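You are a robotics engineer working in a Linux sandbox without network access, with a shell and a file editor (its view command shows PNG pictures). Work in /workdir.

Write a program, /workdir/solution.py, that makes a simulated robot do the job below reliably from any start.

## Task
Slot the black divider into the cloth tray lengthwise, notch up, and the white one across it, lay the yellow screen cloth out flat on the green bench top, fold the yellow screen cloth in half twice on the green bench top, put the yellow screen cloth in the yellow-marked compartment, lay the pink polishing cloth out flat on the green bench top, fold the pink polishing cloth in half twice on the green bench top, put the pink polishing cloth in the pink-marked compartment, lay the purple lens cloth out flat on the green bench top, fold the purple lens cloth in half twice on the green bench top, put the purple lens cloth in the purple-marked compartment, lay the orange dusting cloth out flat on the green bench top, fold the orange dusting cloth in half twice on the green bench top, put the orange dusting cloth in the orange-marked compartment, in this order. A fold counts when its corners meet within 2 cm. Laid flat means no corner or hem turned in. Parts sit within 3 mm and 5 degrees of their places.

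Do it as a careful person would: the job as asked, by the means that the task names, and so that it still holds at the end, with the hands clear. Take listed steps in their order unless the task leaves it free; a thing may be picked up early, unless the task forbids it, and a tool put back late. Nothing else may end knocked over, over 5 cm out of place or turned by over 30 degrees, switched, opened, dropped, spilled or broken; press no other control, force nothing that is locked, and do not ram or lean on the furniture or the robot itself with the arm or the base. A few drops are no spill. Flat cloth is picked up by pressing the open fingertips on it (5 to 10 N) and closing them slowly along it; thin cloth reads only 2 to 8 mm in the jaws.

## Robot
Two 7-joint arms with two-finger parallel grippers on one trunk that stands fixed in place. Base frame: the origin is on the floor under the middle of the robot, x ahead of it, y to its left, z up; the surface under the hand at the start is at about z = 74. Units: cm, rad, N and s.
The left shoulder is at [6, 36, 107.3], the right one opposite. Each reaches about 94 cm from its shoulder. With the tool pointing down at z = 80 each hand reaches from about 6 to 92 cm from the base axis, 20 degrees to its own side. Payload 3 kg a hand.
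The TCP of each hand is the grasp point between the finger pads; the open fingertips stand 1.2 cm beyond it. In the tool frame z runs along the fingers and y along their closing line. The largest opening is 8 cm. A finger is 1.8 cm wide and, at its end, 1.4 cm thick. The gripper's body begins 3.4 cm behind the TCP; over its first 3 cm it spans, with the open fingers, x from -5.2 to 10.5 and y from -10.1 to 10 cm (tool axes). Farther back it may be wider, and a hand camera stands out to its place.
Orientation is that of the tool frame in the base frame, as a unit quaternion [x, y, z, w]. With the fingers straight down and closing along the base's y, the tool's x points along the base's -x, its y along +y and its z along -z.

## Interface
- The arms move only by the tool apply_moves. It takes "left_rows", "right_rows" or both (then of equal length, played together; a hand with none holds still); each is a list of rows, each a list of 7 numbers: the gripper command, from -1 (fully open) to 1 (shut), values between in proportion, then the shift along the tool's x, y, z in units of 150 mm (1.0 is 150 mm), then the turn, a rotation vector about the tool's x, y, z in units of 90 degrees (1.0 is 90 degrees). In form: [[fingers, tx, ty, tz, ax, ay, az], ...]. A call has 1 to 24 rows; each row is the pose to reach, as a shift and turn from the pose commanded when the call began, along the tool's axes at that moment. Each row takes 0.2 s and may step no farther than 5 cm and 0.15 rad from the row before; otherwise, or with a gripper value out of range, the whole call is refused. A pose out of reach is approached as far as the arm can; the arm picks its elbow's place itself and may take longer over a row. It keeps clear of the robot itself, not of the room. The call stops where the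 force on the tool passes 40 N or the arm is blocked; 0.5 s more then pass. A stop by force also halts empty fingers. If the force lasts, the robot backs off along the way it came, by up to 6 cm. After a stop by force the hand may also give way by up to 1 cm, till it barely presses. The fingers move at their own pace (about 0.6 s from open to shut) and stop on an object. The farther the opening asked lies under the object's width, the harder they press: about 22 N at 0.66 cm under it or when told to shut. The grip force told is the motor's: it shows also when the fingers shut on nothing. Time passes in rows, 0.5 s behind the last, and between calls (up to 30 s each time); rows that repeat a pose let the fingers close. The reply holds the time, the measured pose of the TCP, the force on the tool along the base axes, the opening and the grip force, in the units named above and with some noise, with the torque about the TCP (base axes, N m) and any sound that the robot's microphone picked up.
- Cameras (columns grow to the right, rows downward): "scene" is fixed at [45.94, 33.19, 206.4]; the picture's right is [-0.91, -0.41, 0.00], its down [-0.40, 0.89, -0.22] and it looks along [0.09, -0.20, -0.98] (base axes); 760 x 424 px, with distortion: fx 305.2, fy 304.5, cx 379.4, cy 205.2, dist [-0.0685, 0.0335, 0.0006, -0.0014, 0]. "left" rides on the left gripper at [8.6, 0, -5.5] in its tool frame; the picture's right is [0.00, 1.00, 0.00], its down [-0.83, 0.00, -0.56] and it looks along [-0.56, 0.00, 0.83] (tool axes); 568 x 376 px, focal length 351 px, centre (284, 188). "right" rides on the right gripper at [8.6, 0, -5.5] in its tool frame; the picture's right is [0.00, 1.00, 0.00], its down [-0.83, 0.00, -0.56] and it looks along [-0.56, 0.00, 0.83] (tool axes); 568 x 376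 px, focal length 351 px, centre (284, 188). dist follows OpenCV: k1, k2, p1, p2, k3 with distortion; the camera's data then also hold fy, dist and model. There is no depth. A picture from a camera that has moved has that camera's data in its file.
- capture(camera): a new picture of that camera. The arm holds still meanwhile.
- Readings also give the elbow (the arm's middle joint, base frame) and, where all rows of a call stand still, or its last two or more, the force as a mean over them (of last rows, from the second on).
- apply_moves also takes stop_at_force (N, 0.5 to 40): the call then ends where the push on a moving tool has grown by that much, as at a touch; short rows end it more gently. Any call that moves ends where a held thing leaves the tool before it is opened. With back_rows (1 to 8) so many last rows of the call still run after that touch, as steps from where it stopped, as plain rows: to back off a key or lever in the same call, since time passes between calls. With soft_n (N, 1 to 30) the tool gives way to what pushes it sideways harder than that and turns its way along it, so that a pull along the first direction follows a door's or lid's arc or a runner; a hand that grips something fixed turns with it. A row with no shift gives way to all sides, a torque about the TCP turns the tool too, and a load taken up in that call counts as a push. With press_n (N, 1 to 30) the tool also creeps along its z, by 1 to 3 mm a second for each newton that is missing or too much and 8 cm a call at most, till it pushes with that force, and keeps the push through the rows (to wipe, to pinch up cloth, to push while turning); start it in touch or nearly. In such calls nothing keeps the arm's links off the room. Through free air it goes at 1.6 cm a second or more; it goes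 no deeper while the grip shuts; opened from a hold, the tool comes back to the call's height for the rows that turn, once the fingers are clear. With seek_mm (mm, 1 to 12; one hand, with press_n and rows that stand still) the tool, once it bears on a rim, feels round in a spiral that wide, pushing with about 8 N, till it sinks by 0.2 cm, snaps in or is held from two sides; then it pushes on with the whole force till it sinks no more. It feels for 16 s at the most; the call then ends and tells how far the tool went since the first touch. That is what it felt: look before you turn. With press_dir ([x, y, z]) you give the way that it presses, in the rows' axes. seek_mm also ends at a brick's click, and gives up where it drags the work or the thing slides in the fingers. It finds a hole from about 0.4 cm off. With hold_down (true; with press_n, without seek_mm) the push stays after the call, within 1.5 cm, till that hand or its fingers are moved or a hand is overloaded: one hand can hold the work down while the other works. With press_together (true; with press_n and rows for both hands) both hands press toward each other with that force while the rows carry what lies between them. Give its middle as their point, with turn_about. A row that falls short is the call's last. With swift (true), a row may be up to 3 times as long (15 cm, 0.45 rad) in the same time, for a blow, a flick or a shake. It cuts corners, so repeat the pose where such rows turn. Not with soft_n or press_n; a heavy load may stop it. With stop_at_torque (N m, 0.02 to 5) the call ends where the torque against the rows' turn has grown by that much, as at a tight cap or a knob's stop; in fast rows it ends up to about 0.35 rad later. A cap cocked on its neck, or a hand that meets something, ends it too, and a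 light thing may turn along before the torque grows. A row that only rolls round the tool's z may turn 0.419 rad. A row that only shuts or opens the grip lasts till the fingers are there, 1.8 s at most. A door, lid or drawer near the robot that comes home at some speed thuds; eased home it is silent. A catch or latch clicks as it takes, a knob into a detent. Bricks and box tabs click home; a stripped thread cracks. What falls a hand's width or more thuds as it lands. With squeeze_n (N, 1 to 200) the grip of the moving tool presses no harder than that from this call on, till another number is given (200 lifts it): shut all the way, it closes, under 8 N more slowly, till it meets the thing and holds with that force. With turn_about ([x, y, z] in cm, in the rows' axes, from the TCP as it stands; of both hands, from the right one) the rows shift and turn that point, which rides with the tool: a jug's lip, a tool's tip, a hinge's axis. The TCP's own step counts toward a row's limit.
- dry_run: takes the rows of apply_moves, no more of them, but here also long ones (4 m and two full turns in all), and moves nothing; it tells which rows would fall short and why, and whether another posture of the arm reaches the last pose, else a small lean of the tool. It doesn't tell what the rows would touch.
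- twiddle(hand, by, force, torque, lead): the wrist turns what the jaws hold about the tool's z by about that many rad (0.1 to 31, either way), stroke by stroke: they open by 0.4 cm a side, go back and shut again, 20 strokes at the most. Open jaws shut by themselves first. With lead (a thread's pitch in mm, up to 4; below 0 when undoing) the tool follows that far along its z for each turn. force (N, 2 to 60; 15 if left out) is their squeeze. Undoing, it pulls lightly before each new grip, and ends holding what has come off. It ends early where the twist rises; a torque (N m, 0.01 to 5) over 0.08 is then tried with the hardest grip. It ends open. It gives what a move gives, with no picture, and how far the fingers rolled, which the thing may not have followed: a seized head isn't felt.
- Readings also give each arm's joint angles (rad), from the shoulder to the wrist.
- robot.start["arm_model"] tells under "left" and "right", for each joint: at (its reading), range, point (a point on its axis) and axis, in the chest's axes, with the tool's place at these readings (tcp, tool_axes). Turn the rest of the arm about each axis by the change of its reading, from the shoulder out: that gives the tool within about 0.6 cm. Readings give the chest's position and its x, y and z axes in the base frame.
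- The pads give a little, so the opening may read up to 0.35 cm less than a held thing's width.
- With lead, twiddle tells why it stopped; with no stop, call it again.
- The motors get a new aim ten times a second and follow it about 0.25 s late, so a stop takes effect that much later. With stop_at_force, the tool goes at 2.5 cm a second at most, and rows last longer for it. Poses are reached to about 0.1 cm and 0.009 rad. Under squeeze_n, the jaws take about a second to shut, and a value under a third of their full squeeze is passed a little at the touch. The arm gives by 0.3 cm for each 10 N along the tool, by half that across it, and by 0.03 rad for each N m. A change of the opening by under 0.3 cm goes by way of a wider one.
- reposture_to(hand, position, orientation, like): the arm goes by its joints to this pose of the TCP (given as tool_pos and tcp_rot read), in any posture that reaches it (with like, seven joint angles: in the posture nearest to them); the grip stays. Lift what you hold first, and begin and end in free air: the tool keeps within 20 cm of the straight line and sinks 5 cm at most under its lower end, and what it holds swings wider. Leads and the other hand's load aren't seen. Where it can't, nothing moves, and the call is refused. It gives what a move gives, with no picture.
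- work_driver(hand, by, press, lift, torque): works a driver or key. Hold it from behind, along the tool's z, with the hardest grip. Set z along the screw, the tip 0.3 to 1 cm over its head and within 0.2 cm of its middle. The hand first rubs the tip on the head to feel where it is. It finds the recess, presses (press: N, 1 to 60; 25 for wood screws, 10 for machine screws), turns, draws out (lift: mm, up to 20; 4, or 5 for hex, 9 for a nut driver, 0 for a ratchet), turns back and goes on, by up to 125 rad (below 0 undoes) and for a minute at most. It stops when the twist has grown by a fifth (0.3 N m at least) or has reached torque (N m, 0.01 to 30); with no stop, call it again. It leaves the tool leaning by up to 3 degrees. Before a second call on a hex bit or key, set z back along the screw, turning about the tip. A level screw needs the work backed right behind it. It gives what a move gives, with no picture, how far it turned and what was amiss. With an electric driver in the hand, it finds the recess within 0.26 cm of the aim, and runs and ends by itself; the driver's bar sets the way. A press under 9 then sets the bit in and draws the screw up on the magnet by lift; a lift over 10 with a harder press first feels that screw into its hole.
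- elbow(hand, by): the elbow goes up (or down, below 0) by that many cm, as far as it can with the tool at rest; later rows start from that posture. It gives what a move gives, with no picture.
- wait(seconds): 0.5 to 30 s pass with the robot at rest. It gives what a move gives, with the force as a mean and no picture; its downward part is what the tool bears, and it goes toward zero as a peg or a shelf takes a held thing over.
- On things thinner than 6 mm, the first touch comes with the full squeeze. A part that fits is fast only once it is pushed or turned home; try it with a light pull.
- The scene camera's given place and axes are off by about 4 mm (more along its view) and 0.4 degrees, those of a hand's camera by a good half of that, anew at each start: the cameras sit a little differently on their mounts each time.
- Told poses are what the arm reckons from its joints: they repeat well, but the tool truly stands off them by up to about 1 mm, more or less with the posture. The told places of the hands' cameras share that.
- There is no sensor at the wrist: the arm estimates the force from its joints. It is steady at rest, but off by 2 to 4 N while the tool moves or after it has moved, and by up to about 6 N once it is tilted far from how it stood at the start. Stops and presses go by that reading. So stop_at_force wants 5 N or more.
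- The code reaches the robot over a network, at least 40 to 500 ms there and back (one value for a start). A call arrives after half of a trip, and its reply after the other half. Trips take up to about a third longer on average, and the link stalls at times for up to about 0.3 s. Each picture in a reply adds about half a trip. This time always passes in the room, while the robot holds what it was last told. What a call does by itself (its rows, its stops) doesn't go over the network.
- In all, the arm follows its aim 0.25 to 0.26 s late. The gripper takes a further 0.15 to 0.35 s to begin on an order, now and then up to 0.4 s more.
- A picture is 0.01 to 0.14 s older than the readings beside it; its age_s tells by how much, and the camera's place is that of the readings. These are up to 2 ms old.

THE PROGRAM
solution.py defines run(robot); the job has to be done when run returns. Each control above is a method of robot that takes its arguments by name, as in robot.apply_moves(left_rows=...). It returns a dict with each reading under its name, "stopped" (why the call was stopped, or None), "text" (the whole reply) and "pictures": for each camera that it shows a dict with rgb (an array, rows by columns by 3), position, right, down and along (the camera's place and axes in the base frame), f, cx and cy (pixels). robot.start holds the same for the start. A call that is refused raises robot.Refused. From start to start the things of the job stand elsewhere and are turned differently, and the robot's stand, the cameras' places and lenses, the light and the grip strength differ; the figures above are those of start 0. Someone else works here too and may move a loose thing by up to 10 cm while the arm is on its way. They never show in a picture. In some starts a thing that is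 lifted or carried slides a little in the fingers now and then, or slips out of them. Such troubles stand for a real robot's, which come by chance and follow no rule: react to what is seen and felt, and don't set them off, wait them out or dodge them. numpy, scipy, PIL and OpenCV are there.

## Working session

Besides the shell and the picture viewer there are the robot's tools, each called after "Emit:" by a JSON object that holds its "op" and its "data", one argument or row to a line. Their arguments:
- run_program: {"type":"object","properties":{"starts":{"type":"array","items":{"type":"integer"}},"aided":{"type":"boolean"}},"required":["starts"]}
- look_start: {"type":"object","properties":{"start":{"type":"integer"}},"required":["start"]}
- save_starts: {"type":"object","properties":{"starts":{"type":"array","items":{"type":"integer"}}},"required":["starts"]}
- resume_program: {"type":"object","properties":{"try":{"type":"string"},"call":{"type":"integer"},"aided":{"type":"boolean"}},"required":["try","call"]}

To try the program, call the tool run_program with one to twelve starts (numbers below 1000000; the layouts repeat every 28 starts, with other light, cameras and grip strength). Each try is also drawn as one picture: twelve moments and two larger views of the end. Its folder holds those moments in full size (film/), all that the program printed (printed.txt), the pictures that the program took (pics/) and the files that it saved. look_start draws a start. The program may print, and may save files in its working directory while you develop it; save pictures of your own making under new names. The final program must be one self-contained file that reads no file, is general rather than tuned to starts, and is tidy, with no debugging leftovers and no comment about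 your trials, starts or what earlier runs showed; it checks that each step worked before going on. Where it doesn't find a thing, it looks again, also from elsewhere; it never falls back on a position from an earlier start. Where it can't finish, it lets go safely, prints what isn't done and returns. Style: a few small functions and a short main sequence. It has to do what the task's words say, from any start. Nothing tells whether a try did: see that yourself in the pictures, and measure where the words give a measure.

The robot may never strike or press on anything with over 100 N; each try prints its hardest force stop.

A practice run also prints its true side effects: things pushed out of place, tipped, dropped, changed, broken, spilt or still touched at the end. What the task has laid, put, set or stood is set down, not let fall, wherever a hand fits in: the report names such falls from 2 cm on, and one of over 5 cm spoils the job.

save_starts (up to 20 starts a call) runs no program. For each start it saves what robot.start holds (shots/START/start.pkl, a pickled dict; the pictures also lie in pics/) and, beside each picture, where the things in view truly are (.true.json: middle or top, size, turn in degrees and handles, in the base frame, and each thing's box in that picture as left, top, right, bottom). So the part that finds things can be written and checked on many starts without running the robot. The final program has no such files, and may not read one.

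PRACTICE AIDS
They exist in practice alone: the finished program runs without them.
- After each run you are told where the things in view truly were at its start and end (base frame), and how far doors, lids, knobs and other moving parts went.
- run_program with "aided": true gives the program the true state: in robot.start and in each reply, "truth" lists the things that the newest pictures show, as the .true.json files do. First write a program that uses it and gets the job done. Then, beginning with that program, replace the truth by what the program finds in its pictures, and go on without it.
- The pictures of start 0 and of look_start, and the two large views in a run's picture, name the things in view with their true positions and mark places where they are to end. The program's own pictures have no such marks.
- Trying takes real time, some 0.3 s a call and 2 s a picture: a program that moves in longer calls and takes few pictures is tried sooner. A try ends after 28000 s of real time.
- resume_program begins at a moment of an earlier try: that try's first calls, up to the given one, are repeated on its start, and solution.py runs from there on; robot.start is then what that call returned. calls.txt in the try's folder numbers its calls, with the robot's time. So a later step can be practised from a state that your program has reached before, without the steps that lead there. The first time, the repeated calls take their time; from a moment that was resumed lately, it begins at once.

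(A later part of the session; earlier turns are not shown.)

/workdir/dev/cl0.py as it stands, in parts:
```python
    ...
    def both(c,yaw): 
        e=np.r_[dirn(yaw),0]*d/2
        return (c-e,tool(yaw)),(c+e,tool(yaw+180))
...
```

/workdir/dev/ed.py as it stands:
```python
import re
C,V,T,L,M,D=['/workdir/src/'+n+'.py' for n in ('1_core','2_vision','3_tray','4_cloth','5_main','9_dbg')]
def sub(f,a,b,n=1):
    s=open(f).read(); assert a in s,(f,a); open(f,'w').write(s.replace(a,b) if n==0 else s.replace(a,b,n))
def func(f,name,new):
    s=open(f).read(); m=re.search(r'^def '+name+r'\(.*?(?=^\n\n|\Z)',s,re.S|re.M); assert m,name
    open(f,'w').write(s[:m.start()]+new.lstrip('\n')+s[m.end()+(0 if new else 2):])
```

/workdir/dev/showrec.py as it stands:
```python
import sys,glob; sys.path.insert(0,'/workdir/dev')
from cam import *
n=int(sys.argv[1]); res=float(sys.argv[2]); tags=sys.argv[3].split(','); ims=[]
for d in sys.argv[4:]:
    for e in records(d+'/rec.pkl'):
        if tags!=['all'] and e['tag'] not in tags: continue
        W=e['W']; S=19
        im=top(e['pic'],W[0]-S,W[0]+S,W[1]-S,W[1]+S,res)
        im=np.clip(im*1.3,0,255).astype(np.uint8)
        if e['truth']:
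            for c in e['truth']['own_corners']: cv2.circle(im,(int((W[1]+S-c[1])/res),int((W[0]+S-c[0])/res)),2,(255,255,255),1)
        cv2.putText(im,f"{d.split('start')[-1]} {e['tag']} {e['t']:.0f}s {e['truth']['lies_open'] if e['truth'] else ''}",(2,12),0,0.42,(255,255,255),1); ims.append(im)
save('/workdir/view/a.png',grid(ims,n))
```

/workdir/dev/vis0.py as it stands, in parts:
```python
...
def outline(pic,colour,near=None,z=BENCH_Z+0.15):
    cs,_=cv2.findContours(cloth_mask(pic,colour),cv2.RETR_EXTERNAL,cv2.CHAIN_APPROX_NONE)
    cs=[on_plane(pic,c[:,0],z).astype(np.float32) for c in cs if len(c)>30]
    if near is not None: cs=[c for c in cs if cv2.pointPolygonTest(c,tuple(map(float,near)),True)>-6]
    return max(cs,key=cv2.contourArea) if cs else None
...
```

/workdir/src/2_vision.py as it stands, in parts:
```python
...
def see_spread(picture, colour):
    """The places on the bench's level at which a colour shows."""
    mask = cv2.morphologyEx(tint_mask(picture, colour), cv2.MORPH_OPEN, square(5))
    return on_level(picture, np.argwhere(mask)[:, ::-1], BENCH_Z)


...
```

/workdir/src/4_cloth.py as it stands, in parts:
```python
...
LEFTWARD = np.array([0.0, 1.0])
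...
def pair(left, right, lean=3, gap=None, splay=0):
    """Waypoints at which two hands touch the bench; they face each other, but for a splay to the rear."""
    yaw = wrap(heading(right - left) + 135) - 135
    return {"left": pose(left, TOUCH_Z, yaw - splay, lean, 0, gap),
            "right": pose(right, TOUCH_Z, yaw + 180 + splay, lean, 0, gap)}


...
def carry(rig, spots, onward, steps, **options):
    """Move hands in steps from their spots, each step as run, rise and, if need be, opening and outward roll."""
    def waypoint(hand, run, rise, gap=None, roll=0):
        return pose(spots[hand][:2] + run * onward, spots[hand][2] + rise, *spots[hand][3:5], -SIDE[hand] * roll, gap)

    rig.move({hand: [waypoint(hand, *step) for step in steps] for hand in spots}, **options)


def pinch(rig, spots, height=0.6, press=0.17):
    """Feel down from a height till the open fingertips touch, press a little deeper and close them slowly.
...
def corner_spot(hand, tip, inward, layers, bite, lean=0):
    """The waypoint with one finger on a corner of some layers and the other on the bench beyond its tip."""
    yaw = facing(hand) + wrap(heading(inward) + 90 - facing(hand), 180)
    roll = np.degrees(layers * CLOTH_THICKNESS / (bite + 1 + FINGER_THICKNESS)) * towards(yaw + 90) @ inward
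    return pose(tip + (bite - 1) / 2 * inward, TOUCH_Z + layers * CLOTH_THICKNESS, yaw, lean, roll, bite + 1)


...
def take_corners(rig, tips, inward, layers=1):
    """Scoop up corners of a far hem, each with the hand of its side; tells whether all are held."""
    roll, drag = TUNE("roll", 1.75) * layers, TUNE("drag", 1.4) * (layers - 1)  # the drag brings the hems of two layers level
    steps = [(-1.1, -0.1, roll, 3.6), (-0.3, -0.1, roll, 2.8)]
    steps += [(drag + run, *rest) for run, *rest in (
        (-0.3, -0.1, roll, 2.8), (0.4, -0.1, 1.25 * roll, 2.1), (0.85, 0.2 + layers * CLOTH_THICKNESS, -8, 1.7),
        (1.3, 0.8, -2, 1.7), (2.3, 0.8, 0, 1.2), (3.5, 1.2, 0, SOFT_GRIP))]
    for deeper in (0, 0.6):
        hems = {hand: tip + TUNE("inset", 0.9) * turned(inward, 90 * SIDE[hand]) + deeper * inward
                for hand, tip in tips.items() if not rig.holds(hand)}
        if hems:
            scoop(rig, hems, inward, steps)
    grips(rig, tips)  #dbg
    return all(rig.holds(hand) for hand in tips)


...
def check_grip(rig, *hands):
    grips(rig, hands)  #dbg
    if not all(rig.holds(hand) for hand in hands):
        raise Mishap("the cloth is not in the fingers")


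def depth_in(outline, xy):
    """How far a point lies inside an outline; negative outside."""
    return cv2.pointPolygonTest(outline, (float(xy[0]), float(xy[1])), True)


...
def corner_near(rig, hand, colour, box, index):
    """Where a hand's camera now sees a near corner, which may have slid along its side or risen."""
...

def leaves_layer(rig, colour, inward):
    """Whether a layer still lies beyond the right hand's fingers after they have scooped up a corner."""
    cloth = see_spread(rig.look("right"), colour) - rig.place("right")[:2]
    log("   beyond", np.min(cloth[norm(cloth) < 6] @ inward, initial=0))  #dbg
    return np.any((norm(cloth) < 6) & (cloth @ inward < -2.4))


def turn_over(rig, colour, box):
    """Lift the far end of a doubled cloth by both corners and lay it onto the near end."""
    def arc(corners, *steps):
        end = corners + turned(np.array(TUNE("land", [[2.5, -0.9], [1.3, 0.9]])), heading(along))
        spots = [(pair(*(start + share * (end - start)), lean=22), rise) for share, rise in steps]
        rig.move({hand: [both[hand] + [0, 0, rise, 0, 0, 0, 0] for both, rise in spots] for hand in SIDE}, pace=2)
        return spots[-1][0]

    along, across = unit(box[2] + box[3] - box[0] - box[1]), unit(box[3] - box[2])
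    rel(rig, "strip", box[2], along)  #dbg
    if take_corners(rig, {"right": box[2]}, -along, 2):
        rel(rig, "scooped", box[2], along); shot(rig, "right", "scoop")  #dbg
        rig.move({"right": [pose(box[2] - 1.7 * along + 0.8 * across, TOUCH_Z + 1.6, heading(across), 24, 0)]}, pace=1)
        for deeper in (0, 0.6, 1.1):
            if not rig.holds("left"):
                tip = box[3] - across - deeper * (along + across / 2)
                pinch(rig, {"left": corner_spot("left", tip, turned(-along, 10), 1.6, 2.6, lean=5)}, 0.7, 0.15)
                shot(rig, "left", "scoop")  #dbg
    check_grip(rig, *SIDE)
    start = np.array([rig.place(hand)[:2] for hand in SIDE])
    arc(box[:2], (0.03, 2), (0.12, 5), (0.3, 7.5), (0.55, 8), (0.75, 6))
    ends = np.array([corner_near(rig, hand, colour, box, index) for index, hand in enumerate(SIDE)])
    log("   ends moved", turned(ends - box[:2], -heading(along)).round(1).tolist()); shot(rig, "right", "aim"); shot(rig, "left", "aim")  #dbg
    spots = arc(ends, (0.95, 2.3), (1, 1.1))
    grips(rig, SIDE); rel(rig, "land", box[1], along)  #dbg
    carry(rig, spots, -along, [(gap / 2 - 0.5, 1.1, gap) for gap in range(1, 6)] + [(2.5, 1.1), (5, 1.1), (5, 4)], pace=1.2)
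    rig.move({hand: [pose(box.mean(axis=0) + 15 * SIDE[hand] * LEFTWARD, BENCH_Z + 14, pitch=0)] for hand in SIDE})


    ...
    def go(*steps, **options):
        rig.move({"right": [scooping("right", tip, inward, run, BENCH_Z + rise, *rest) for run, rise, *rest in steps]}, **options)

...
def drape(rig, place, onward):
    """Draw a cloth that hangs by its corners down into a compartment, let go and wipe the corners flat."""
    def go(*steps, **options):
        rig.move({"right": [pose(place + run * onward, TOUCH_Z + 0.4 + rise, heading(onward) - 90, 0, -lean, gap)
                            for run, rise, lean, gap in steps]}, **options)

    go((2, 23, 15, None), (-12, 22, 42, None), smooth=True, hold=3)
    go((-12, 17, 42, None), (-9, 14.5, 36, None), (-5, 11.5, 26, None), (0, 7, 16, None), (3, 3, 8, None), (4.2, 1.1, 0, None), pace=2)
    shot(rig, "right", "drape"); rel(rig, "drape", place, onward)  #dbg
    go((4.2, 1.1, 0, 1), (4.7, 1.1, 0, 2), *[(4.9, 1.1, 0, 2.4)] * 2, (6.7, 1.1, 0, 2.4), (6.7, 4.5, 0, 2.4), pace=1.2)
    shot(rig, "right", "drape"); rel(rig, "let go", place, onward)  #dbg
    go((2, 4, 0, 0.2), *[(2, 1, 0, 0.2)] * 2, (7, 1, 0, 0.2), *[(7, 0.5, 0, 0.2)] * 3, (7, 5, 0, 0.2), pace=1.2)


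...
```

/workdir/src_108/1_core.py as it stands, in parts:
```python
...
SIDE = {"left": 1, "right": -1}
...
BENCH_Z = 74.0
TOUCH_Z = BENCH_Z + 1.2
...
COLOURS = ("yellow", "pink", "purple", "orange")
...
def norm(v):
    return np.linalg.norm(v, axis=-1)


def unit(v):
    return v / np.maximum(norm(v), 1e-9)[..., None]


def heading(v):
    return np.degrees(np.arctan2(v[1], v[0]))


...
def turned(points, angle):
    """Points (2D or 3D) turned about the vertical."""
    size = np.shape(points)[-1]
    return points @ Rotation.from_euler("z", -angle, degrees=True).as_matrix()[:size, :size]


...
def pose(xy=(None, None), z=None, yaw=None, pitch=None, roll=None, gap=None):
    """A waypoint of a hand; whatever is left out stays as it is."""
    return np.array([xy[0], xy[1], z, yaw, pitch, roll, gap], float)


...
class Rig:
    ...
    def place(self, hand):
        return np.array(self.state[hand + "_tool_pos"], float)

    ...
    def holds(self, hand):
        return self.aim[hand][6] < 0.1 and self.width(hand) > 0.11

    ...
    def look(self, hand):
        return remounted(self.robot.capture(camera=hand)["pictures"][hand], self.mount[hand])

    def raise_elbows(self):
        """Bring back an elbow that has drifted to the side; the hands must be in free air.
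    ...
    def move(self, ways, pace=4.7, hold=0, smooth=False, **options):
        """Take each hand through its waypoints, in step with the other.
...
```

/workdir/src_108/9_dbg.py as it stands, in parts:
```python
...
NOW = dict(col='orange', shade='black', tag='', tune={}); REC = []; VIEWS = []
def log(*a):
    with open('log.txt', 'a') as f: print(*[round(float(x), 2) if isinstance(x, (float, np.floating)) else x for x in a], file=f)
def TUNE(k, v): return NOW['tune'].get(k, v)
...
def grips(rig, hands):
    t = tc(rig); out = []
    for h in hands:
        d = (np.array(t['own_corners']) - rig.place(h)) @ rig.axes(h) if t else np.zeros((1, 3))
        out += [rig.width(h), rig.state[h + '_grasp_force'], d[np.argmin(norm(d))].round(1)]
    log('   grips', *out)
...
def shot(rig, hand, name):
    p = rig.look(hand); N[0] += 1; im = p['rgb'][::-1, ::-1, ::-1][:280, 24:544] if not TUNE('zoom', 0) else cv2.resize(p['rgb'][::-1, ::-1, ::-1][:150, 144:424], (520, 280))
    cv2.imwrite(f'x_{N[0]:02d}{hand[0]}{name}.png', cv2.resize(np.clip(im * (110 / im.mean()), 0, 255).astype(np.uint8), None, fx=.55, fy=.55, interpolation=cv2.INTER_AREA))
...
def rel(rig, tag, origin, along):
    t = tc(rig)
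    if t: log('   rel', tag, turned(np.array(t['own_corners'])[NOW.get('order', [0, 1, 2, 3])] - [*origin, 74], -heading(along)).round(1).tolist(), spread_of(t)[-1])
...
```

```bash
cd /workdir && cat src/9_dbg.py; cat dev/r16.py; cat dev/v.sh; cat dev/two.sh; cat dev/m4.py; cat dev/build.sh
```

```text
import pickle, traceback
np.set_printoptions(precision=2, suppress=True, linewidth=220, legacy='1.25')
NOW = dict(col='orange', shade='black', tag='', tune={}); REC = []; VIEWS = []
def log(*a):
    with open('log.txt', 'a') as f: print(*[round(float(x), 2) if isinstance(x, (float, np.floating)) else x for x in a], file=f)
def TUNE(k, v): return NOW['tune'].get(k, v)
def truth(rig, key, field='centre'):
    for t in rig.state.get('truth', []):
        if t['name'].startswith(key) and field in t: return t
def tc(rig): return truth(rig, NOW['col'], 'own_corners')
def trace(rig, tracks, options):
    s = rig.state
    miss = {h: float(norm(rig.place(h) - t[-1, :3])) for h, t in tracks.items()}
    with open('trace.txt', 'a') as f:
        print(s['t'], *[f"{h[0]} {rig.measured(h)} F{np.array(s[h+'_force'])} q{np.array(s[h+'_joint angles'])}" for h in tracks], options, s['stopped'] or '', file=f)
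    if not options and not s['stopped'] and (max(miss.values()) > 0.6): log('   !!', s['t'], miss, (s['stopped'] or '')[:100])
    for l in s['text'].split('\n'):
        if 'sound' in l.lower() or 'heard' in l.lower(): log('   SOUND', s['t'], l[:100])
def thing(rig, hand, tag):
    t = truth(rig, NOW['shade']); y = truth(rig, 'cloth tray')
    log('   ', tag, rig.state['t'], rig.place(hand), 'F', np.array(rig.state[hand + '_force']), t and (t['centre'], t.get('yaw'), t.get('tilt')), y and y['centre'][:2])
def divider_error(rig, hand, shade, middle, angle):
    NOW['shade'] = shade; t = truth(rig, shade)
    log('divider', shade, hand, middle, angle, t and turned(middle - t['centre'][:2], -t['yaw']))
def grips(rig, hands):
    t = tc(rig); out = []
    for h in hands:
        d = (np.array(t['own_corners']) - rig.place(h)) @ rig.axes(h) if t else np.zeros((1, 3))
        out += [rig.width(h), rig.state[h + '_grasp_force'], d[np.argmin(norm(d))].round(1)]
    log('   grips', *out)
def corners(rig, tag):
    t = tc(rig)
    if t: log('   corners', tag, t['own_corners'])
def aim_error(rig, hand, p, turn):
    t = tc(rig)
    if t:
        c = np.array(t['own_corners']); log('   aim turn', round(turn), 'corner', ((c - p) @ rig.axes(hand))[np.argmin(norm(c - p))].round(1), 'drops', np.sort(HANG_Z - c[:, 2]))
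def small(p): return dict(p, rgb=cv2.imencode('.png', p['rgb'])[1])
def keep_view(rig, holder, picture, turn):
    t = tc(rig)
    with open('views.pkl', 'ab') as f: pickle.dump(dict(pic=small(picture), turn=turn, holder=holder, col=NOW['col'], t=rig.state['t'], corners=t and t['own_corners']), f)
def spread_of(t):
    c = np.array(t['own_corners']); return np.sort(norm(c[:, None] - c)[np.triu_indices(4, 1)]).round(1)
def keep_survey(rig, picture, outline, work):
    t = tc(rig)
    with open('rec.pkl', 'ab') as f: pickle.dump(dict(pic=small(picture), truth=t, col=NOW['col'], tag=NOW['tag'], W=work, t=rig.state['t']), f)
    log(' survey', NOW['col'], NOW['tag'], 't', rig.state['t'], 'area', outline is not None and round(cv2.contourArea(outline)), t and (t['lies_open'], t['top_z']), t and spread_of(t))


N = [0]
def shot(rig, hand, name):
    p = rig.look(hand); N[0] += 1; im = p['rgb'][::-1, ::-1, ::-1][:280, 24:544] if not TUNE('zoom', 0) else cv2.resize(p['rgb'][::-1, ::-1, ::-1][:150, 144:424], (520, 280))
    cv2.imwrite(f'x_{N[0]:02d}{hand[0]}{name}.png', cv2.resize(np.clip(im * (110 / im.mean()), 0, 255).astype(np.uint8), None, fx=.55, fy=.55, interpolation=cv2.INTER_AREA))
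_run = run
def run(robot):
    try: _run(robot)
    except Exception: log(traceback.format_exc())

def rel(rig, tag, origin, along):
    t = tc(rig)
    if t: log('   rel', tag, turned(np.array(t['own_corners'])[NOW.get('order', [0, 1, 2, 3])] - [*origin, 74], -heading(along)).round(1).tolist(), spread_of(t)[-1])
def keep_close(rig, picture, near, inward):
    with open('close.pkl', 'ab') as f: pickle.dump(dict(pic=small(picture), truth=tc(rig), col=NOW['col'], order=NOW.get('order'), near=near, inward=inward, t=rig.state['t']), f)

def side_shot(rig, hand, target, yaw, pitch, dist):
    rig.move({hand: [view_pose(target, dist, yaw, pitch)]}); shot(rig, hand, 'side')

def film(rig, target=None, yaw=0, pitch=0, dist=48, hand='left'):
    if not TUNE('film', 0): return
    if target is not None: rig.move({hand: [view_pose(target, dist, yaw, pitch)]})
    N[0] += 1; im = rig.look(hand)['rgb'][::-1, ::-1, ::-1][110:266, 179:389]
    cv2.imwrite(f'x_{N[0]:02d}film.png', cv2.resize(np.clip(im * (110 / im.mean()), 0, 255).astype(np.uint8), None, fx=4/3, fy=4/3))

def order(rig, box):
    t = tc(rig)
    if t:
        c = np.array(t['own_corners']); k = np.argsort(norm(c[:, :2] - box[2]))
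        NOW['order'] = sorted(k[:2], key=lambda i: c[i, 2]) + sorted(k[2:], key=lambda i: -c[i, 2])

def allc(rig, tag):
    t = tc(rig)
    if t: log('   ', tag, rig.width('right'), ((np.array(t['own_corners'])[NOW.get('order', [0, 1, 2, 3])] - rig.place('right')) @ rig.axes('right')).round(1).tolist())
def run(robot):
  try:
    rig, site = setup(robot); colour = 'yellow'; NOW['tune'].update(V)
    outline = see_cloth(rig.look('left'), colour); NOW['tag'] = 'lay'
    if V.get('iron'): outline = smooth_out(rig, site, colour, outline); misshape(outline, 25, 25)
    if cv2.contourArea(outline) > 450:
        outline = fold_first(rig, site, colour, outline)
        if V.get('feel1'):
            rig.move({"left": [pose(site.work + 22 * LEFTWARD, BENCH_Z + 30, pitch=0)]})
            layers_missing(rig, see_rectangle(outline, STRIP_ANGLE), 1)
    outline = fold_second(rig, colour, outline)
    if V.get('laps'): rig.move({"left": [pose(site.work + 22 * LEFTWARD, BENCH_Z + 30, pitch=0)]})
    for lap in V.get('laps', []):
        NOW['tune']['lap'] = lap; layers_missing(rig, see_rectangle(outline, STRIP_ANGLE), 1)
    stow(rig, site, colour, outline)
  except Exception: log(traceback.format_exc()[-300:])
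#!/bin/bash
# dev/v.sh setupNN rN "dict(...)"
cd /workdir; (cat dev/$1.py dev/$2.py; echo "V = $3") > dev/m2.py; bash dev/build.sh dev/m2.py
#!/bin/bash
# newest resume: log, surveys in one row, shots under them
cd /workdir; python3 - <<'P'
import sys,glob,os,cv2,numpy as np
d=sorted(glob.glob('runs/*'))[-1]; rows=[]
print(''.join(l[:170].rstrip()+'\n' for l in open(d+'/log.txt') if 'elbow' not in l and 'marks' not in l),end='')
if os.path.exists(d+'/rec.pkl'): os.system(f'python3 dev/showrec.py 9 0.17 all {d}'); im=cv2.imread('view/a.png'); rows.append(im[:,im.any(axis=(0,2))])
ims=[cv2.imread(f) for f in sorted(glob.glob(d+'/x_*.png'))]
for k in range(0,len(ims),6):
    h=max(i.shape[0] for i in ims[k:k+6]); rows.append(np.hstack([cv2.copyMakeBorder(i,0,h-i.shape[0],0,0,0) for i in ims[k:k+6]]))
w=max(i.shape[1] for i in rows); cv2.imwrite('view/a.png',np.vstack([cv2.copyMakeBorder(i,0,0,0,w-i.shape[1],0) for i in rows]))
P
date
NOW['tune'].update(steps=3, tries=1, f1=1.3, f2=2, lays=5)
#!/bin/bash
cd /workdir; cat src/[1-8]*.py src/9_dbg.py $1 > solution.py; python3 -m py_compile solution.py && wc -l solution.py
```

```bash
cd /workdir && bash dev/v.sh setup32 r16 "dict(f1=2,f2=3)"
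```

```text
1332 solution.py
```

Emit:
{"op": "resume_program", "data": {
  "try": "046_start32",
  "call": 134,
  "aided": true
}}

```text
start 32: the program ran to its end; ended at 499 s after 74 calls; force stops 0; side effects: none; picture: runs/109_start32/film.png
truly, at the start (base frame, cm): black divider middle [68.6, 5.7, 76.5], turned -80.0 degrees; white divider middle [73.8, 6.6, 76.5], turned -80.0 degrees; yellow screen cloth middle [35.2, 27.4, 75.7], its own corners [[38.9, 26.5, 74.1], [34.3, 35.1, 74.1], [31.3, 21.8, 74.6], [36.6, 16.1, 74.2]], 22% lying open; green bench top top [63.0, 2.5, 74.0], turned 90.0 degrees; yellow-marked compartment top [36.3, -22.8, 74.4], turned -90.0 degrees; pink polishing cloth middle [37.8, 51.6, 75.8], its own corners [[39.9, 44.9, 74.1], [32.3, 53.0, 74.1], [33.4, 63.5, 74.1], [42.4, 48.2, 74.2]], 38% lying open; pink-marked compartment top [53.7, -22.8, 74.4], turned -90.0 degrees; purple lens cloth middle [59.2, 52.7, 75.5], its own corners [[61.9, 57.5, 74.1], [56.0, 63.1, 74.1], [49.4, 58.6, 75.8], [58.7, 49.1, 74.1]], 38% lying open; purple-marked compartment top [36.3, -39.2, 74.4], turned -90.0 degrees; orange dusting cloth middle [64.5, 19.1, 77.4], its own corners [[62.5, 12.9, 74.9], [57.1, 19.4, 74.1], [61.9, 18.4, 78.7], [74.6, 16.9, 77.0]], 23% lying open; orange-marked compartment top [53.7, -39.2, 74.4], turned -90.0 degrees; divider stand middle [71.2, 6.1, 75.0], turned -80.0 degrees; cloth tray middle [45.0, -31.0, 76.0], turned -90.0 degrees
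truly, at the end (base frame, cm): black divider middle [68.6, 5.7, 76.5], turned -80.0 degrees; white divider middle [73.7, 6.6, 76.5], turned -80.0 degrees; yellow screen cloth middle [34.9, -23.2, 74.9], its own corners [[41.4, -17.9, 75.4], [40.4, -17.1, 75.5], [40.5, -18.1, 74.5], [40.6, -17.7, 74.8]], 26% lying open; green bench top top [63.0, 2.5, 74.0], turned 90.0 degrees; yellow-marked compartment top [36.3, -22.8, 74.4], turned -90.0 degrees; pink polishing cloth middle [37.8, 51.6, 75.8], its own corners [[39.9, 44.9, 74.1], [32.3, 53.0, 74.1], [33.4, 63.5, 74.1], [42.4, 48.2, 74.2]], 38% lying open; pink-marked compartment top [53.7, -22.8, 74.4], turned -90.0 degrees; purple lens cloth middle [59.2, 52.7, 75.5], its own corners [[61.9, 57.5, 74.1], [56.0, 63.1, 74.1], [49.4, 58.6, 75.8], [58.7, 49.1, 74.1]], 38% lying open; purple-marked compartment top [36.3, -39.2, 74.4], turned -90.0 degrees; orange dusting cloth middle [84.3, 33.4, 76.1], its own corners [[79.6, 31.6, 74.1], [77.7, 32.6, 74.1], [78.4, 37.2, 74.2], [85.6, 31.7, 74.1]], 25% lying open; orange-marked compartment top [53.7, -39.2, 74.4], turned -90.0 degrees; cloth tray middle [45.0, -31.0, 76.0], turned -90.0 degrees; divider stand middle [71.2, 6.1, 75.0], turned -80.0 degrees
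```

```bash
cd /workdir && bash dev/two.sh
```

```text
   rel strip [[-0.6, 0.1, 0.1], [-0.1, 0.0, 0.4], [-25.3, 0.2, 0.9], [-25.8, 0.8, 0.1]] 25.7
   scoop 357.0 {'right': (73.99, 0.23)}
   grips 0.23 27.9 [ 0.4 -0.1 -0. ]
   rel scooped [[-4.8, 0.5, 2.4], [-4.9, 0.1, 2.6], [-25.2, 0.3, 0.9], [-25.8, 0.8, 0.1]] 21.2
   pinch 367.4 0 [75.46] [(4.6, 0.26)]
   grips 0.26 27.6 [-10.7  -1.2   0. ] 0.23 28.0 [ 0.3 -0.1  0. ]
   ends moved [[0.5, -0.0], [0.8, -0.0]]
   grips 0.26 27.9 [-10.3  -0.1   4.4] 0.26 28.3 [ 0.4 -0.   0.1]
   rel land [[2.0, 0.5, 2.3], [1.9, 0.2, 2.4], [0.9, 0.2, 0.2], [0.5, 0.5, 0.1]] 2.7
 survey yellow f2 t 384.4 area 155 (0.27, 76.2) [0.5 0.6 0.9 1.1 1.2 1.4]
 survey yellow f2 t 406.4 area 157 (0.28, 75.5) [0.5 0.8 0.9 1.2 1.2 1.5]
   rel folded [[1.5, -0.1, 0.9], [0.0, 0.2, 0.6], [1.0, -0.2, 0.1], [0.6, 0.1, 0.1]] 1.5
  shape [12.2  13.15 12.76 12.23] blunt 0.39 ragged 0.32
 survey yellow f2 t 419.8 area 158 (0.28, 75.5) [0.5 0.8 0.9 1.2 1.2 1.5]
   edge 23.21 run 13.91 angle -17.63
 survey yellow f2 t 438.3 area 117 (0.2, 77.3) [0.3 0.7 0.9 1.  1.1 1.4]
   edge 23.17 run 6.94 angle -26.45
 survey yellow f2 t 450.2 area 108 (0.19, 77.4) [0.3 0.7 0.9 1.  1.1 1.4]
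   edge 23.26 run 0.67 angle -28.68
 survey yellow f2 t 460.5 area 108 (0.18, 77.4) [0.3 0.8 0.9 1.  1.1 1.5]
   edge 23.26 run 0.44 angle -23.95
   rel pushed [[1.0, -1.2, 0.8], [0.3, 0.1, 0.7], [0.6, -0.9, 0.2], [0.8, -0.6, 0.1]] 1.5
    tips 0.57 [[0.7, -0.1, -1.5], [-0.6, -0.0, -1.0], [0.3, 0.1, -0.2], [0.5, 0.1, 0.2]]
   beyond -0.55
    up 0.52 [[0.8, -0.0, -1.4], [-0.6, 0.0, -1.0], [0.3, 0.1, -0.3], [0.5, 0.1, 0.2]]
   grips 0.52 3.3 [ 0.3  0.1 -0.3]
   rel drape [[4.0, 1.0, 4.1], [4.1, -0.4, 3.6], [4.3, 0.4, 3.1], [4.4, 0.3, 2.5]] 1.8
   rel let go [[6.6, 1.0, 2.0], [6.8, -0.2, 1.9], [6.5, 0.6, 1.1], [6.3, 0.3, 0.5]] 1.7
 survey yellow in t 499.1 area 176 (0.26, 76.4) [0.5 0.9 1.  1.3 1.3 1.4]
   rel stowed [[6.9, 1.0, 1.5], [7.0, -0.2, 1.4], [6.6, 0.5, 0.8], [6.3, 0.3, 0.5]] 1.4
  shape [12.81 13.8  12.53 14.22] blunt 1.08 ragged 0.99
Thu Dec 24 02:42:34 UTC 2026
```

View /workdir/view/a.png

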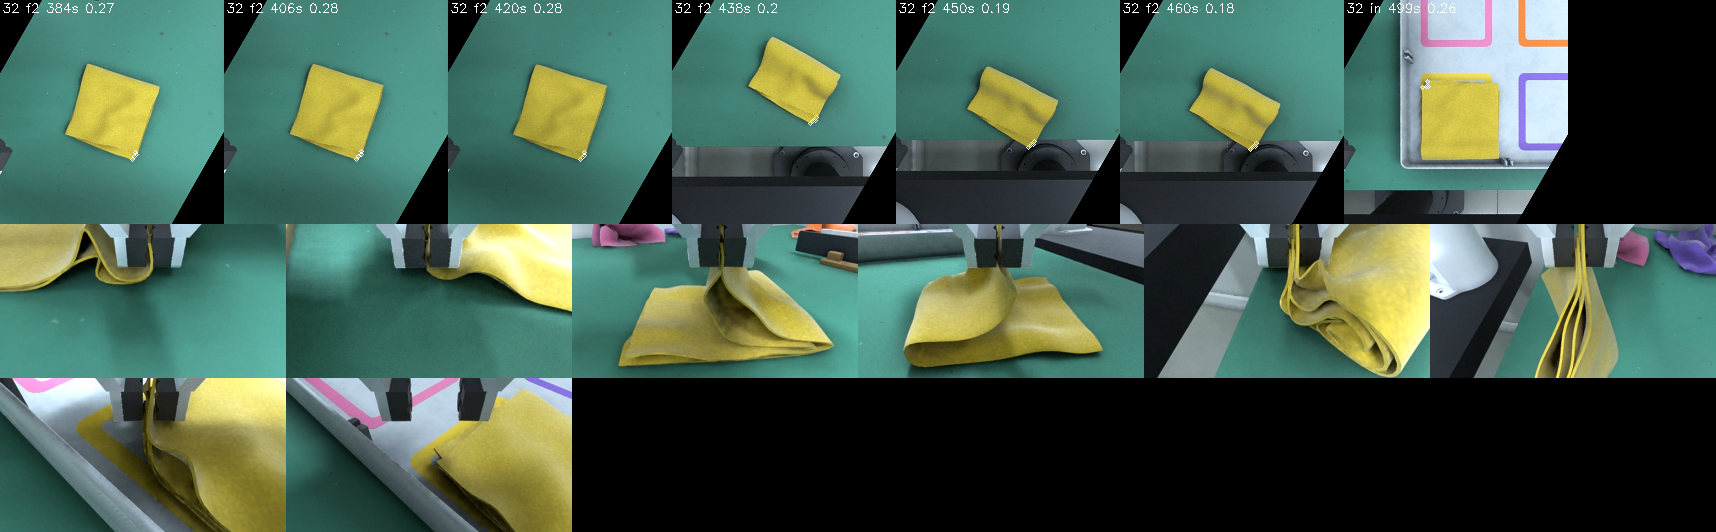

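```bash
cd /workdir && cat > /tmp/e.py <<'E'
exec(open('dev/ed.py').read())
func(L,'leaves_layer','''def leaves_layer(rig, colour, inward):
    """Whether a layer still lies beyond the right hand's fingers after they have scooped up a corner."""
    cloth = see_spread(rig.look("right"), colour) - rig.place("right")[:2]
    log("   beyond", np.min(cloth[norm(cloth) < 6] @ inward, initial=0))  #dbg
    return np.any((norm(cloth) < 6) & (cloth @ inward < -2.4))


def let_go(rig, spots, onward):
    """Open the hands on corners that stand up between their fingers and wipe those down."""
    opening = [(gap / 2 - 0.5, 1.1, gap) for gap in range(1, 6)]
    carry(rig, spots, onward, [(0, 1.1), *opening, (2.5, 1.1), (5, 1.1), (5, 4)], pace=1.2)


def take_far_end(rig, colour, outline, box):
    """Take both far corners of a doubled cloth in the right hand and the crease's far end in the left."""
    along, across = unit(box[2] + box[3] - box[0] - box[1]), unit(box[3] - box[2])
    near = outline[norm(outline - box[2]) < 3 - depth_in(outline, box[2])] - box[2]
    tip = box[2] + np.max(near @ along) * along + np.min(near @ across) * across
    for _ in range(3):
        rel(rig, "strip", tip, along)  #dbg
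        if take_corners(rig, {"right": tip}, -along, 2) and not leaves_layer(rig, colour, -along):
            break
        rel(rig, "missed", tip, along); shot(rig, "right", "miss")  #dbg
        let_go(rig, {"right": pose(tip - 1.5 * along + 0.9 * across, TOUCH_Z, rig.aim["right"][3], 0)}, along)
    check_grip(rig, "right")
    rel(rig, "scooped", tip, along); shot(rig, "right", "scoop")  #dbg
    rig.move({"right": [pose(box[2] - 1.7 * along + 0.8 * across, TOUCH_Z + 1.6, heading(across), 24, 0)]}, pace=1)
    for deeper in (0, 0.6, 1.1):
        if not rig.holds("left"):
            tip = box[3] - across - deeper * (along + across / 2)
            pinch(rig, {"left": corner_spot("left", tip, turned(-along, 10), 1.6, 2.6, lean=5)}, 0.7, 0.15)
    shot(rig, "left", "scoop")  #dbg
    check_grip(rig, *SIDE)
''')
func(L,'turn_over','''def turn_over(rig, colour, box):
    """Lay the far end of a doubled cloth, which the hands hold, onto its near end."""
    def arc(corners, *steps):
        end = corners + turned(np.array(TUNE("land", [[2.5, -0.9], [1.3, 0.9]])), heading(along))
        spots = [(pair(*(start + share * (end - start)), lean=22), rise) for share, rise in steps]
        rig.move({hand: [both[hand] + [0, 0, rise, 0, 0, 0, 0] for both, rise in spots] for hand in SIDE}, pace=2)
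        return spots[-1][0]

    along, start = unit(box[2] + box[3] - box[0] - box[1]), np.array([rig.place(hand)[:2] for hand in SIDE])
    arc(box[:2], (0.03, 2), (0.12, 5), (0.3, 7.5), (0.55, 8), (0.75, 6))
    ends = np.array([corner_near(rig, hand, colour, box, index) for index, hand in enumerate(SIDE)])
    log("   ends moved", turned(ends - box[:2], -heading(along)).round(1).tolist()); shot(rig, "right", "aim")  #dbg
    spots = arc(ends, (0.95, 2.3), (1, 1.1))
    grips(rig, SIDE); rel(rig, "land", box[1], along)  #dbg
    let_go(rig, spots, -along)
    rig.move({hand: [pose(box.mean(axis=0) + 15 * SIDE[hand] * LEFTWARD, BENCH_Z + 14, pitch=0)] for hand in SIDE})
''')
sub(L,'''    turn_over(rig, colour, box)
    NOW''','''    take_far_end(rig, colour, outline, box)
    turn_over(rig, colour, box)
    NOW''')
sub(L,'TUNE("drag", 1.4)','TUNE("drag", 1.1)')
sub(L,'''    go((2, 23, 15, None), (-12, 22, 42, None), smooth=True, hold=3)
''','''    go((2, 23, 15, None), smooth=True)
    rig.raise_elbows()
    go((-12, 22, 42, None), smooth=True, hold=3)
''')
E
python3 /tmp/e.py; grep -n "elbow" runs/109_start32/log.txt; tail -22 runs/109_start32/trace.txt | cut -c1-200; cat dev/flow.sh
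```

```text
10:   elbow 382.6 0.0 left [1.566, -0.478, -1.382] [1.566, -0.478, -1.382] 0.0 None
11:   elbow 382.6 1.8 right [0.482, 0.618, 0.585] [0.906, 0.541, 0.016] 0.06 None
13:   elbow 406.4 0.0 left [1.569, -0.496, -1.381] [1.569, -0.496, -1.381] 0.0 None
17:   elbow 409.1 3.9 left [1.569, -0.496, -1.379] [-0.288, -0.075, 0.34] 0.04 None
18:   elbow 413.0 1.3 right [0.475, -0.318, -0.307] [0.129, -0.302, -0.002] 0.05 None
20:   elbow 419.8 0.0 left [1.541, -0.443, -1.372] [1.541, -0.443, -1.372] 0.0 None
21:   elbow 419.8 0.0 right [0.623, 0.579, 0.387] [0.623, 0.579, 0.387] 0.0 None
24:   elbow 432.9 3.8 left [1.548, -0.436, -1.377] [-0.264, -0.07, 0.318] 0.06 None
25:   elbow 436.7 1.6 right [0.721, 0.464, 0.469] [1.115, 0.422, -0.003] 0.05 None
39:   elbow 497.7 1.4 right [-0.026, -0.29, 0.586] [0.33, -0.246, 0.241] 0.06 None
406.4 r [ 43.24  10.52 100.29  59.89 -30.2   -0.14   8.01] F[-1.2  0.5  1.1] q[ 0.87  0.56  0.07  1.41 -0.09  1.7  -0.1 ] l [ 58.    33.   106.03 -60.    -0.     0.     7.96] F[-0.9  0.6  0.8] q[ 1.57
409.1 r [ 42.63 -31.43 114.74   7.44 -24.75   0.22   8.01] F[-0.2  1.5  0.7] q[ 0.47 -0.32 -0.31  2.15 -0.06  1.73  0.07] l [ 57.97  33.02 106.04 -59.9   -0.04  -0.16   7.96] F[-2.2  0.7  0.7] q[ 1.57
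419.8 r [ 43.34  10.32 100.23  60.   -30.05   0.09   8.01] F[-0.8 -0.6  2.1] q[ 0.62  0.58  0.39  1.42 -0.23  1.71 -0.01] l [ 58.    33.   105.98 -59.9    0.31  -0.08   7.96] F[-2.2  0.9 -1.1] q[ 1.54
423.0 r [ 50.16   5.96  76.18 -17.61   0.02  -0.11   6.5 ] F[-1.9 -1.   0.3] q[ 0.69  0.69  0.06  1.95 -0.08  0.51  1.12] {} 
428.4 r [ 36.64  10.18  75.39 -17.49   0.02  -0.11   6.5 ] F[-1.2 -0.3 -0.9] q[ 0.92  0.6   0.06  2.16 -0.09  0.39  1.36] {} 
429.5 r [ 36.7   10.22  77.27 -17.61   0.13  -0.1    6.5 ] F[-0.3 -0.1 -1.4] q[ 0.91  0.56  0.06  2.17 -0.09  0.42  1.35] {} 
432.9 r [ 30.07  14.46 100.29  59.91 -29.62   0.36   8.01] F[-0.5 -0.9  0. ] q[ 0.72  0.46  0.47  1.62 -0.12  1.62  0.18] l [ 58.02  33.   106.01 -59.85  -0.14  -0.21   7.96] F[-3.6  0.5  0.4] q[ 1.55
442.1 r [ 39.95   8.25  76.26 -26.13   0.14  -0.09   6.5 ] F[ 0.1 -1.1  1.1] q[ 1.19  0.61 -0.24  2.14  0.33  0.43  1.14] {} 
446.7 r [ 33.54  11.4   77.14 -26.6    0.14  -0.09   6.5 ] F[ 1.7 -1.6 -0.3] q[ 1.32  0.57 -0.25  2.19  0.31  0.42  1.29] {} 
450.2 r [ 29.05  16.06 100.42  59.76 -29.84   0.17   8.01] F[0.  0.7 0.7] q[1.09 0.46 0.06 1.57 0.03 1.64 0.1 ] l [ 58.02  32.98 105.94 -60.     0.13  -0.45   7.96] F[-1.3  1.5  0.3] q[-0.26 -0.07  0.
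454.1 r [ 34.02  10.87  76.13 -28.13   0.14  -0.08   6.5 ] F[ 0.5 -1.8  0.9] q[ 1.26  0.58 -0.2   2.19  0.28  0.4   1.32] {} 
456.9 r [ 33.25  11.22  77.18 -28.6   -0.17   0.19   6.5 ] F[ 1.6  0.8 -0.7] q[ 1.3   0.56 -0.23  2.2   0.31  0.41  1.33] {} 
460.5 r [ 29.13  16.13 100.39  59.62 -30.3   -0.16   8.01] F[1.1 0.  0.9] q[1.07 0.47 0.08 1.55 0.02 1.65 0.11] l [ 57.96  33.03 106.01 -60.    -0.04  -0.16   7.96] F[-2.2  0.4 -0.1] q[-0.26 -0.07  0.
463.4 r [ 23.89  11.55  74.71 101.81   0.03 -21.06   8.01] F[ 0.4 -1.3  0.5] q[ 1.5   0.57 -0.31  2.31 -1.01  0.17  0.47] {} 
468.5 r [ 24.79  11.54  75.83 102.02   0.16  -0.02   0.57] F[-2.5 -1.6  1.8] q[ 0.84  0.55  0.29  2.3  -0.45  0.34 -0.26] {} 
473.2 r [ 36.02  13.85  98.11 101.45   0.18   0.15   0.52] F[-1.  -0.2 -2. ] q[ 0.57  0.22  0.47  2.05 -0.13  0.89 -0.65] {} 
478.6 r [ 37.49 -16.56  98.61 -24.86   0.19 -13.13   0.52] F[-0.2  1.2  0.2] q[ 0.28 -0.33  0.32  2.61 -0.02  1.04  1.02] {} 
482.2 r [ 27.78 -31.1   97.58 -45.01   0.13 -41.91   0.52] F[0.9 0.5 0.3] q[ 0.17 -0.43  0.27  2.76 -0.16  1.48  1.23] {} 
486.2 r [ 39.18 -19.8   76.76 -45.13  -0.3    0.12   0.62] F[-1.3 -1.6  3.7] q[ 0.21  0.3   0.14  2.76 -0.41  0.09  1.54] {} 
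488.6 r [ 40.96 -17.98  79.99 -45.18  -0.06  -0.15   2.42] F[-0.7 -1.1 -1.4] q[ 0.13  0.22  0.28  2.72 -0.27  0.23  1.46] {} 
493.3 r [ 41.3  -17.73  80.62 -44.77  -0.06  -0.15   0.18] F[-0.8  0.7 -0.4] q[ 0.1   0.2   0.31  2.71 -0.26  0.25  1.45] {} 
497.7 r [ 37.29 -20.8  100.7   60.03 -29.8   -0.18   7.96] F[-1.   0.2  0.6] q[-0.03 -0.29  0.59  2.48 -0.11  1.35 -0.5 ] l [ 57.99  32.99 105.99 -60.     0.13   0.47   7.96] F[-0.7  1.1 -0.6] q[-0.26
#!/bin/bash
cd /workdir; for d in runs/$1*; do echo -n "== ${d#*start}: "; grep -E "^  hang |MISHAP|DONE|survey|hem flaw|shape|Error|SOUND.*thud" $d/log.txt | sed -E 's/ +/ /g; s/ hang (.)[a-z]* t [0-9.]+ low -([0-9]+).*/\1\2/; s/ hem flaw ([0-9.inf]+).*/h\1/; s/ survey [a-z]+ ([a-z0-9]+) t ([0-9]+)[.0-9]* area ([0-9False]+).* ([0-9.]+) ?\]$/ \1@\2 a\3 d\4/; s/ survey [a-z]+ ([a-z0-9]+) t ([0-9]+)[.0-9]* area ([0-9False]+).*/ \1@\2 a\3/; s/ shape .* blunt ([-0-9.]+) ragged ([0-9.]+)/b\1r\2/; s/\(.([a-z]+).,\)//' | cut -c1-70 | tr '\n' ' '; echo; done
```

```bash
cd /workdir && cat > dev/m4.py <<'E'
NOW['tune'].update(steps=3, tries=1, f1=1.3, f2=2, lays=5)
_run2 = run
def run(robot):
    NOW['tune']['to'] = COLOURS[int(robot.start['pictures']['left']['rgb'].sum()) % 4]; log('TO', NOW['tune']['to'])
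    _run2(robot)
E
bash dev/build.sh dev/m4.py
```

```text
1335 solution.py
```

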